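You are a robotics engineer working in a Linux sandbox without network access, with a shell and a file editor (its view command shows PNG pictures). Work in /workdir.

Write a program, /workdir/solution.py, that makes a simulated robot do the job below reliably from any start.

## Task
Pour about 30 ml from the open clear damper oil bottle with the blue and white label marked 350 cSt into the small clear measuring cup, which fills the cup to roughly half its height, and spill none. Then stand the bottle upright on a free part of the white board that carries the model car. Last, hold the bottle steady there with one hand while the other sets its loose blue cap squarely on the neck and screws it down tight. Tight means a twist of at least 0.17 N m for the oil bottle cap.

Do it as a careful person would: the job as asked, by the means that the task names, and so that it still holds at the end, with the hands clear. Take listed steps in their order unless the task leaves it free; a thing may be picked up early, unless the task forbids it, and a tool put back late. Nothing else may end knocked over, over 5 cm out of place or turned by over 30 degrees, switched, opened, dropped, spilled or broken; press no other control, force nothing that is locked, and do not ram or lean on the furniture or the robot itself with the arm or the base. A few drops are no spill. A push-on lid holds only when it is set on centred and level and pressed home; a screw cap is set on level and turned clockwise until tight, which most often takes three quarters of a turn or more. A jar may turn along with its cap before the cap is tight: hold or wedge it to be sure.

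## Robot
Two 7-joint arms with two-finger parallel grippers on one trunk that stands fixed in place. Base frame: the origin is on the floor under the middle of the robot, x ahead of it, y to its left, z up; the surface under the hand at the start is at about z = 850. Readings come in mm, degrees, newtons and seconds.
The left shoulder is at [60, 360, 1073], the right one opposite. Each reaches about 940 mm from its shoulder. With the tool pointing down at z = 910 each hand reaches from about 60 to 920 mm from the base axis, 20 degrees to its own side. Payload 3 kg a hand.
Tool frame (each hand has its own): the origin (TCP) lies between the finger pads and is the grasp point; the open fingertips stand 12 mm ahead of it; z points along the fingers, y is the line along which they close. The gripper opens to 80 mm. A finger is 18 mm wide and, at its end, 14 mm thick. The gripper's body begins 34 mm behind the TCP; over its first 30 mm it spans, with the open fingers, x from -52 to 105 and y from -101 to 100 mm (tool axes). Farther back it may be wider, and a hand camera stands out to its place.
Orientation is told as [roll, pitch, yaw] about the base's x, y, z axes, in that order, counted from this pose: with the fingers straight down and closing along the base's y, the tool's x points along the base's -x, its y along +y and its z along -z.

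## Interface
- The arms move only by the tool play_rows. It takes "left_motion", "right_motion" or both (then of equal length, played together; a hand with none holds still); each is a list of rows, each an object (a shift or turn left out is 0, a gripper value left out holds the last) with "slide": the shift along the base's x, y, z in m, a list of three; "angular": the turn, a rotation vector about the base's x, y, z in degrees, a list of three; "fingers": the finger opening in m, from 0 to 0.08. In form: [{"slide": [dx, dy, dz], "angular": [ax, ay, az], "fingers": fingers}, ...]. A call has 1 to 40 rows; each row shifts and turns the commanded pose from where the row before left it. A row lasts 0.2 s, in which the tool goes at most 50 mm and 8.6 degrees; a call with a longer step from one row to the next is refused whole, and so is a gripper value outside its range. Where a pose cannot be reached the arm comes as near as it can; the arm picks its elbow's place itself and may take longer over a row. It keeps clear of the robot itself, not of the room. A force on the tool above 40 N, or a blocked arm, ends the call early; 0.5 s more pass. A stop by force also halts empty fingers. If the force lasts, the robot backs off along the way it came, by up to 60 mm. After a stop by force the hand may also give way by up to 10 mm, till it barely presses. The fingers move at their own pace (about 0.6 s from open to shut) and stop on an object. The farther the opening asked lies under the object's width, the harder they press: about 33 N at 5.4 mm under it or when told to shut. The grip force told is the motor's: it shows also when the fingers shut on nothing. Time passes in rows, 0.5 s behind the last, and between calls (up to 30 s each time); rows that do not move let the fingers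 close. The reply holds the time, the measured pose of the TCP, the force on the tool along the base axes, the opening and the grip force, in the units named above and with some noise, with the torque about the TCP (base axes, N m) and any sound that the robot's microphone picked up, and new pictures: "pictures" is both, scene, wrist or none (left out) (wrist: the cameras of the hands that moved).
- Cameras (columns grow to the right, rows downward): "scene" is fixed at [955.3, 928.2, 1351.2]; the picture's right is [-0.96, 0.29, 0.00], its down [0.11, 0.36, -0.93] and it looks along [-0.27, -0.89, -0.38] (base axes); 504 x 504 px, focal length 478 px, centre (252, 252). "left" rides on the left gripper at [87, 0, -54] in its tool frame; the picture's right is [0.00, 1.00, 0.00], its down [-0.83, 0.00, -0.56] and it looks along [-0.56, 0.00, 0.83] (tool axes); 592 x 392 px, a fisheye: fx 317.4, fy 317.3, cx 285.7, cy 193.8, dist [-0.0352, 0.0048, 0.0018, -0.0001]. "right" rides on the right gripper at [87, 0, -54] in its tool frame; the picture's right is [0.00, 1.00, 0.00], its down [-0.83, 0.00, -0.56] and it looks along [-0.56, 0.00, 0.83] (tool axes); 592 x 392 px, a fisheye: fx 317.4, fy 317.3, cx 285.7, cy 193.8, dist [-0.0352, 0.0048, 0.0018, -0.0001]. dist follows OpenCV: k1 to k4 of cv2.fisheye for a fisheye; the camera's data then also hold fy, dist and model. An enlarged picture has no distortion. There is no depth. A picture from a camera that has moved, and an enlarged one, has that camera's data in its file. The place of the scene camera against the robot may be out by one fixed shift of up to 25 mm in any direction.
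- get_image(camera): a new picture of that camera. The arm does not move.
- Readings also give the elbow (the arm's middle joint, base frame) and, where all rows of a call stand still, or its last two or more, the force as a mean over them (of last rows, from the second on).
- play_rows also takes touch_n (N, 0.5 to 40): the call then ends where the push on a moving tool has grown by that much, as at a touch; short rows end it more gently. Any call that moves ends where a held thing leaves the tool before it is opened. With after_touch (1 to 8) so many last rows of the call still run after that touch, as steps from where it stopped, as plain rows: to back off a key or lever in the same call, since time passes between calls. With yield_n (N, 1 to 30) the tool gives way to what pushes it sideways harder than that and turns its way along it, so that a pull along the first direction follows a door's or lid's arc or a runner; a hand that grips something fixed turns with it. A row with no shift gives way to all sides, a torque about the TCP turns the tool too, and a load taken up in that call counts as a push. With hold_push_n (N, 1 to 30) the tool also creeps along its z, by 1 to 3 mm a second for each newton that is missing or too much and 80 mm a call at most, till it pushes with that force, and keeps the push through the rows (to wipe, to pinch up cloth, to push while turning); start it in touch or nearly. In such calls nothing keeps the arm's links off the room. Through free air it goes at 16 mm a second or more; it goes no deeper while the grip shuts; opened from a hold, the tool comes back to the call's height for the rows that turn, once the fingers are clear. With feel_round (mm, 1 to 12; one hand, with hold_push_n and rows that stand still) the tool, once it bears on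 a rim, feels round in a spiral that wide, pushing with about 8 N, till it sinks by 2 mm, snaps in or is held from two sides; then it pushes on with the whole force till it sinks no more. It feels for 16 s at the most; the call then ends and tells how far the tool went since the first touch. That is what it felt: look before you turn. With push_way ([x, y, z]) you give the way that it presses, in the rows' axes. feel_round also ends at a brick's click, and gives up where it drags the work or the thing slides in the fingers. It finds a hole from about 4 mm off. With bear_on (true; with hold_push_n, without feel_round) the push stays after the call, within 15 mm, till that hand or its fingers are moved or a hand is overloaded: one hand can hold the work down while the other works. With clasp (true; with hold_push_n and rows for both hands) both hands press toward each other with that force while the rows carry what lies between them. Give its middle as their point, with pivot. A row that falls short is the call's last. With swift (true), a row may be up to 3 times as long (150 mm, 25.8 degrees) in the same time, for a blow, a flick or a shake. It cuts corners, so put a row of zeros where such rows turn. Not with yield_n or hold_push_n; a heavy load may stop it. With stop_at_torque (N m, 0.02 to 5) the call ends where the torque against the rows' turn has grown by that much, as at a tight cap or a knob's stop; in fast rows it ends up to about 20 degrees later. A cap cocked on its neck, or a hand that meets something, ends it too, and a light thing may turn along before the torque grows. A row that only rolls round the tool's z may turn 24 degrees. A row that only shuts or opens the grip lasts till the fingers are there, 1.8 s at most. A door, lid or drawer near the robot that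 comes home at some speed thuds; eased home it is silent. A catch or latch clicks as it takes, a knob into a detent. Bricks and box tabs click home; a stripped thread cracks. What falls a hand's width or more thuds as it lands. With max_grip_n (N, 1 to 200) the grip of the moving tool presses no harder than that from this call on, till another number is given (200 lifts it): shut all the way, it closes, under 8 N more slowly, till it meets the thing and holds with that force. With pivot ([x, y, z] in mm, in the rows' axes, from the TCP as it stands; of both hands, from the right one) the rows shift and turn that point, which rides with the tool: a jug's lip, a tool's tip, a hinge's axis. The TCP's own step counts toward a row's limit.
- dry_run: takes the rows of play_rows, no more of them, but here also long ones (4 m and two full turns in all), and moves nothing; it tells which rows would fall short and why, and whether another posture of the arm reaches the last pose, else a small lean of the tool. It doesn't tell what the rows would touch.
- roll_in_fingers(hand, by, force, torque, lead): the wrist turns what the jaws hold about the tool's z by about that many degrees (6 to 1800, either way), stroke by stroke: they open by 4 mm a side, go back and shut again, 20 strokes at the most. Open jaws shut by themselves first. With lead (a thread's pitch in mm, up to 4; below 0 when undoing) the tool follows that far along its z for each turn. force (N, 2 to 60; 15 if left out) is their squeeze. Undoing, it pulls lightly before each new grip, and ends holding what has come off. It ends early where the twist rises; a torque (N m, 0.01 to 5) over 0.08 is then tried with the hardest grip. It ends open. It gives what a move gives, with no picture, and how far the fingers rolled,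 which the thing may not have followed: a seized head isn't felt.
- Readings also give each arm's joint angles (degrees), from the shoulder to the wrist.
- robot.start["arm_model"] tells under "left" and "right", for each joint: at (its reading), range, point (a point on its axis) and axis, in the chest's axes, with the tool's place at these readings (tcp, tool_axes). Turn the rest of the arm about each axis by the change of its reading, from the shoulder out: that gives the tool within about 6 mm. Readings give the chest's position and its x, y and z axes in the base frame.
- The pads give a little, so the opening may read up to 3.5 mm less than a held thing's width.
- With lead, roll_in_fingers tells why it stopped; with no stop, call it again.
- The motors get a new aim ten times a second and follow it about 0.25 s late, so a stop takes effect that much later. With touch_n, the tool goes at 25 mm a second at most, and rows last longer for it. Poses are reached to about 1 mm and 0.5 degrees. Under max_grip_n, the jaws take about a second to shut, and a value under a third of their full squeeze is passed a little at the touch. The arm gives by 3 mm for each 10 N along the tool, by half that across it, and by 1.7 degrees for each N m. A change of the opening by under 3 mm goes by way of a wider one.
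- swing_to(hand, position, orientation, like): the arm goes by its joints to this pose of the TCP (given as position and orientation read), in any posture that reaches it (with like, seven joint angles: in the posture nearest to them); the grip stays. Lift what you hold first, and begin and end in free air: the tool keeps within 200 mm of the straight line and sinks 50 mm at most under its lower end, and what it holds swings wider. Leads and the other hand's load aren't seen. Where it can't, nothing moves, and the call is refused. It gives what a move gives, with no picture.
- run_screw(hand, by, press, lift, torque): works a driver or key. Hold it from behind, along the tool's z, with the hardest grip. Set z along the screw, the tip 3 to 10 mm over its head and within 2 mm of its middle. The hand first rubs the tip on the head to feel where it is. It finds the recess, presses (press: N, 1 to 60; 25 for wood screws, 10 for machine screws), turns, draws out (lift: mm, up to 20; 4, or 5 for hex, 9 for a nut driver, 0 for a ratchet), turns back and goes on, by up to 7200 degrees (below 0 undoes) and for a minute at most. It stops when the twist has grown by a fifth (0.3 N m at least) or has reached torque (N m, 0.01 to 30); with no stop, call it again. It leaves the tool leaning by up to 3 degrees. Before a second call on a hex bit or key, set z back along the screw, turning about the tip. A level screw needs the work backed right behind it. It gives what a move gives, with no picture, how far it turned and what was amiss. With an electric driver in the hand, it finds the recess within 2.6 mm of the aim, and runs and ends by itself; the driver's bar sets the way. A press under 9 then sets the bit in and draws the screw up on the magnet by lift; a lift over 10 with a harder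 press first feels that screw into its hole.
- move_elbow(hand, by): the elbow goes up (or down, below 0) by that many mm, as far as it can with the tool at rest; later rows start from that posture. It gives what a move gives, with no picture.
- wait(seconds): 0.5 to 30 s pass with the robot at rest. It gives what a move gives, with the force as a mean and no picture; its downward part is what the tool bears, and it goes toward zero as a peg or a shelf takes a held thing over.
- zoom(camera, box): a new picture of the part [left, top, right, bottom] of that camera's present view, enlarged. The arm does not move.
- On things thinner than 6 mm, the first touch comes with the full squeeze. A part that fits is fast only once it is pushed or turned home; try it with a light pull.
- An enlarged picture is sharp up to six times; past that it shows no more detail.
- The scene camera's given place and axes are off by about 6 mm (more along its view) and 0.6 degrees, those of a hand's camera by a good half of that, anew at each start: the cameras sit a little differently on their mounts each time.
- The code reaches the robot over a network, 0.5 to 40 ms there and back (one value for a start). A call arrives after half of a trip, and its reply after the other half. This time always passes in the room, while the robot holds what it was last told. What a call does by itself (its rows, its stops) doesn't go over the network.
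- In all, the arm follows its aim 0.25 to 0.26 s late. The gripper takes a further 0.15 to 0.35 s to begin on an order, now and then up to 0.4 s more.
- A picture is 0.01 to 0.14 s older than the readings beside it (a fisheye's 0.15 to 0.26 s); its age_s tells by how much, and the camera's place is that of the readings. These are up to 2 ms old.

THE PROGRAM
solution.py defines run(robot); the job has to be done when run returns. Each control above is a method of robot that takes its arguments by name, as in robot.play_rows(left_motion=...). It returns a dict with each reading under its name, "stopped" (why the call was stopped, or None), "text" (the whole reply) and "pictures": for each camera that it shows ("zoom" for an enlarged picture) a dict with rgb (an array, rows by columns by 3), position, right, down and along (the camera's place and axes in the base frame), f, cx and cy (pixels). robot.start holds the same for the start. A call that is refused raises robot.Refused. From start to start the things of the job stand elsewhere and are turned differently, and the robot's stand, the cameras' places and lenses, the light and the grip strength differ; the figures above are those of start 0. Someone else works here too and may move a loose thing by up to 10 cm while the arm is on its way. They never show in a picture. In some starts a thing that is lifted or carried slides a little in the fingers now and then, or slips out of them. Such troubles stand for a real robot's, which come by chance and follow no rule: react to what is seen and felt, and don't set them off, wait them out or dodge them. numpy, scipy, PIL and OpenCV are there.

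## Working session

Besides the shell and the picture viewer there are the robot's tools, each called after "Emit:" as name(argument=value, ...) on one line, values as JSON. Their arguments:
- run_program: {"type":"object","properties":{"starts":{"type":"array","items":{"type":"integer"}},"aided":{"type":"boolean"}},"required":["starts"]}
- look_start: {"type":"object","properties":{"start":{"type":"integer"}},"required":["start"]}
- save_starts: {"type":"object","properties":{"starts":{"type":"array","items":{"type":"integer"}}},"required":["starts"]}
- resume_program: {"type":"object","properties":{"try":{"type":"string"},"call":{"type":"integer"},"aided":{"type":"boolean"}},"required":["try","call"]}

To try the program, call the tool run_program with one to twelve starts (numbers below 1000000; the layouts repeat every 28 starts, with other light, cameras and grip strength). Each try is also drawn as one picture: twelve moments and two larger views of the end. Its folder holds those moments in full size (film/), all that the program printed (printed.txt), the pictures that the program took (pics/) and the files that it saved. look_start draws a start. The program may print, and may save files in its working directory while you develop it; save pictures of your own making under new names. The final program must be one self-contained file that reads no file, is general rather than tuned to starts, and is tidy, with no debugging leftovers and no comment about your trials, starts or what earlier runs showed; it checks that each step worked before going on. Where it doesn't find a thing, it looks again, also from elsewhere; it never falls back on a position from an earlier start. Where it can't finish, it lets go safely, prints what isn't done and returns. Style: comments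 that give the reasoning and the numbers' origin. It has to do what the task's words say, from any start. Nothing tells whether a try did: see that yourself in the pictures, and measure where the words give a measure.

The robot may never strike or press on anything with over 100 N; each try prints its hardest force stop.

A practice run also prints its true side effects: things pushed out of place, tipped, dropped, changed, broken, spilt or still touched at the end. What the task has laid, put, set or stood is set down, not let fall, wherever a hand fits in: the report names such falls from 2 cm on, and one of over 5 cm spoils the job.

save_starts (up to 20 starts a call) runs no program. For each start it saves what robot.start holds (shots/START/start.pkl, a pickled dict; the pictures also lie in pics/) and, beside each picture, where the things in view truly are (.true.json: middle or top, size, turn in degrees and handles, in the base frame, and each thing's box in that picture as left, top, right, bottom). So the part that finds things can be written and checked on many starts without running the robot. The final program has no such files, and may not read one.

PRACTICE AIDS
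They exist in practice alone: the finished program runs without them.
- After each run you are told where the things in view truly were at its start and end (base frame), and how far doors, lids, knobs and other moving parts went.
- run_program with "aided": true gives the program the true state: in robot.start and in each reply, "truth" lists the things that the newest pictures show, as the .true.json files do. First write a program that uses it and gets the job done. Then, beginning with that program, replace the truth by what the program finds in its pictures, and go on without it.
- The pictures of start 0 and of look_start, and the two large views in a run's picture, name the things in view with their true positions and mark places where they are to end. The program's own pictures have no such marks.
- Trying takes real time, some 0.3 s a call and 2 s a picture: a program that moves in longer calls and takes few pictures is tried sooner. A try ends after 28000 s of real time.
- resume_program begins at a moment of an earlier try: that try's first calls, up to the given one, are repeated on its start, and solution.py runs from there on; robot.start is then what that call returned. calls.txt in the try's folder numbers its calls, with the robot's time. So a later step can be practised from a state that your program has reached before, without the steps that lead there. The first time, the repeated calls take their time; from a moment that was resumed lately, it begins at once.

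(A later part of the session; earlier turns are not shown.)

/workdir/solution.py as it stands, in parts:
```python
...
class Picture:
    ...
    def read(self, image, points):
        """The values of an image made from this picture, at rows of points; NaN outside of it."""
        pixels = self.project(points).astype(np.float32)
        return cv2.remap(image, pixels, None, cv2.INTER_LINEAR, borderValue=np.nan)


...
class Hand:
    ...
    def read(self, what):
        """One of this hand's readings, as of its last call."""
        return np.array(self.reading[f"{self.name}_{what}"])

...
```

```bash
cd /workdir; sed -n 560,660p solution.py; d=runs/036_start1417; ls $d/pics | grep png | sed -n 18,28p; python - <<'E'
from PIL import Image, ImageDraw
import os
d='/workdir/runs/036_start1417/pics/'
P=sorted(f for f in os.listdir(d) if f.endswith('left.png') and 33<=int(f[:3])<=48)[:4]
W=Image.new('RGB',(1184,784))
for i,f in enumerate(P):
    im=Image.open(d+f).convert('RGB'); ImageDraw.Draw(im).text((4,4),f,fill=(255,0,0)); W.paste(im,(592*(i%2),392*(i//2)))
W.save('/workdir/view/r1417.png'); print(P)
E
```

```text
        self.bottle_home = self.cap_home = None  # where each stood, for as long as it is off the ground
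        self.bottle_hold = None  # how it was last seen to sit in the fingers
        self.mark = RING  # what the standing bottle is known by
        self.yaw = 0.0  # of the left hand at the standing bottle

    # ---- the bottle

    def see_bottle_in_hand(self):
        """Measures how the bottle sits in the fingers, for it can slide and swivel there. False if it isn't there."""
        feet = np.arange(-10, 56), [-2, 0, 2], around(0, 8, 1)
        hold = HALF_RING.measure_held(self.left.look(), self.left.pose, X, feet)
        if hold is None or self.left.read("opening") < 2 * NECK_RADIUS - 4:
            return False
        self.bottle_hold = hold
        return True

    def bottle_pose(self, point, target, yaw, tilt=0.0):
        """The hand's pose that tips the bottle and brings a point of it, counted from the ring, to the target."""
        foot, lean = self.bottle_hold
        axes = from_side(yaw, tilt + lean)
        return Pose(target - axes @ (foot + turn(lean * Y) @ point), axes)

    def carry(self, pose, **speeds):
        """Moves the held bottle and makes sure that it has come along."""
        for _ in range(2):
            arrived = self.left.try_move(*pose, **speeds)
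            if not self.see_bottle_in_hand() and not self.see_bottle_in_hand():
                raise Trouble("the bottle has left the fingers")
            if arrived:
                return
        raise Trouble("the left hand can't go on with the bottle")

    def grip_pose(self, level, back=0.0, above=0.0):
        """The left hand's pose for gripping the standing bottle so far above its foot, or short of that."""
        axes = from_side(self.yaw)
        return Pose(self.ring + (level - RING_LEVEL + above) * UP - back * axes[:, 2], axes)

    def see_bottle_stand(self, reach):
        """Measures the bottle anew; False if it doesn't stand within reach of where it was."""
        ring = self.left.find(self.mark, self.ring, reach)
        if ring is None or apart(ring, self.ring) > reach:
            return False
        self.ring = ring
        return True

    def reach_for_bottle(self, turns):
        """Brings the open fingers round the bottle; False if it has been moved or something is in the way."""
        yaws = level_yaw(self.ring) + np.array(turns)
        self.yaw = max(yaws, key=lambda yaw: min(room_for_hand(self.ring, yaw, self.cup), 15))
        # Elbow out and wrist bent back: from this posture the hand can tip forward all the way.
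        self.left.swing(*self.grip_pose(POUR_GRIP, 100, 160), [bearing(self.ring) + 50, 20, 0, 130, -110, 70, -30])
        for back, above in (100, 160), (100, 40), (45, 25):
            self.left.move(*self.grip_pose(POUR_GRIP, back, above), speed=120)
            if not self.see_bottle_stand(6):
                return False
        return self.left.try_move(*self.grip_pose(POUR_GRIP), speed=40, touch_n=8)

    def lift_bottle(self):
        """Grips and lifts the bottle. If it slides down in the fingers, it is set down and gripped anew."""
        for _ in range(6):
            self.left.grip(0)
            if not self.left.holds(BOTTLE_WIDTH):
                return False
            self.bottle_home = self.ring - RING_LEVEL * UP
            for z, speed in (self.left.aim.position[2] + 25, 40), (CARRY_Z, 100):
                lifted = self.left.try_move(at_height(self.left.aim.position, z), speed=speed)
                seen = self.see_bottle_in_hand()
                if not (lifted and seen and self.bottle_hold.foot[0] > RING_LEVEL - POUR_GRIP - 8):
                    break
            else:
                return True
            if not self.set_bottle_down(self.bottle_home):
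                return False
            self.left.move(*self.grip_pose(POUR_GRIP), speed=40)
        raise Trouble("the bottle keeps slipping")

    def take_bottle(self):
        """Finds cup and bottle and picks the bottle up, starting over if it has been moved or the hand is blocked."""
        self.right.move(RIGHT_REST, from_above(0))
        # The bottle is of clear plastic too and offers over half of a cup's outline, so this search asks for more.
        self.cup = self.left.search(CUP._replace(sure=0.7), CUP_VIEWS)
        turns = [0, -15, 15, -30]
        for _ in range(5):
            near = self.left.search(RING, BOTTLE_VIEWS)
            self.ring = self.left.measure_from_above(RING, near, TABLE_Z + 180, (0, -90))
            self.left.move_by(70 * UP)
            if self.ring is None:
                continue
            if self.reach_for_bottle(turns):
                if self.lift_bottle():
                    return
            elif self.left.reading["stopped"]:
                turns = turns[1:] + turns[:1]
            self.left.grip(80)
            self.left.move(at_height(self.left.aim.position, TABLE_Z + 220), speed=100)
            self.left.swing(np.array(BOTTLE_VIEWS[0], float), from_above(0), self.left.first_posture)
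        raise Trouble("the bottle couldn't be picked up")

    def set_bottle_down(self, spot):
        """Lowers the bottle on to the spot below it and opens the fingers; False if it doesn't stand there then."""
        left = self.left
033_left.png
034_left.png
038_left.png
039_zoom.png
044_left.png
046_left.png
049_left.png
051_left.png
052_left.png
053_zoom.png
056_left.png
['033_left.png', '034_left.png', '038_left.png', '044_left.png']
```

View /workdir/view/r1417.png

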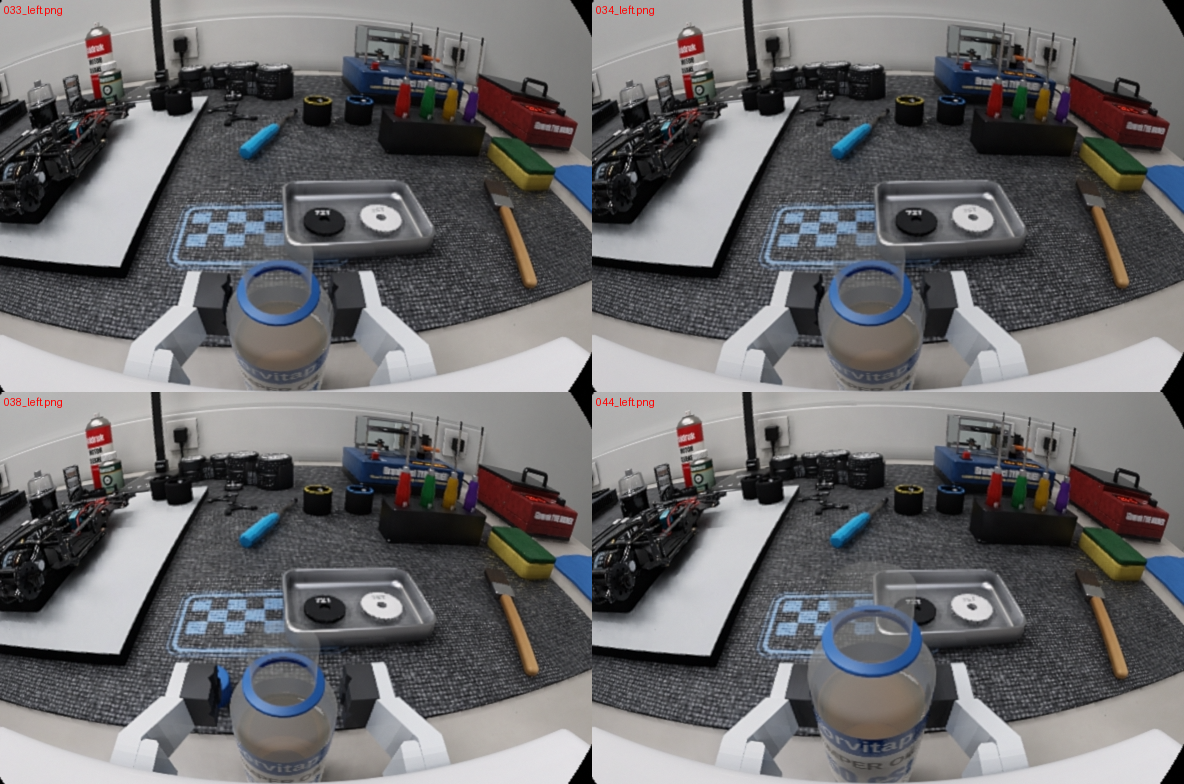

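```bash
cd /workdir; md5sum solution.py runs/03[456]_*/solution.py | awk '{print $1}' | sort | uniq -c; cat runs/03[456]_*/printed.txt | sort | uniq -c; grep -nE "truth|open\(|pickle|imwrite|\.save\(" solution.py; python -c "import ast;ast.parse(open('solution.py').read());print('parses')"
```

```text
     29 fa1ecf786d0ab756137f1df7f1a9e2c7
      6 Poured about 29 ml.
     11 Poured about 30 ml.
      9 Poured about 31 ml.
      2 Poured about 32 ml.
     28 The bottle stands on the board.
      3 The cap is tight at 0.26 N m.
      5 The cap is tight at 0.27 N m.
      6 The cap is tight at 0.28 N m.
      5 The cap is tight at 0.29 N m.
      7 The cap is tight at 0.30 N m.
      2 The cap is tight at 0.31 N m.
parses
```

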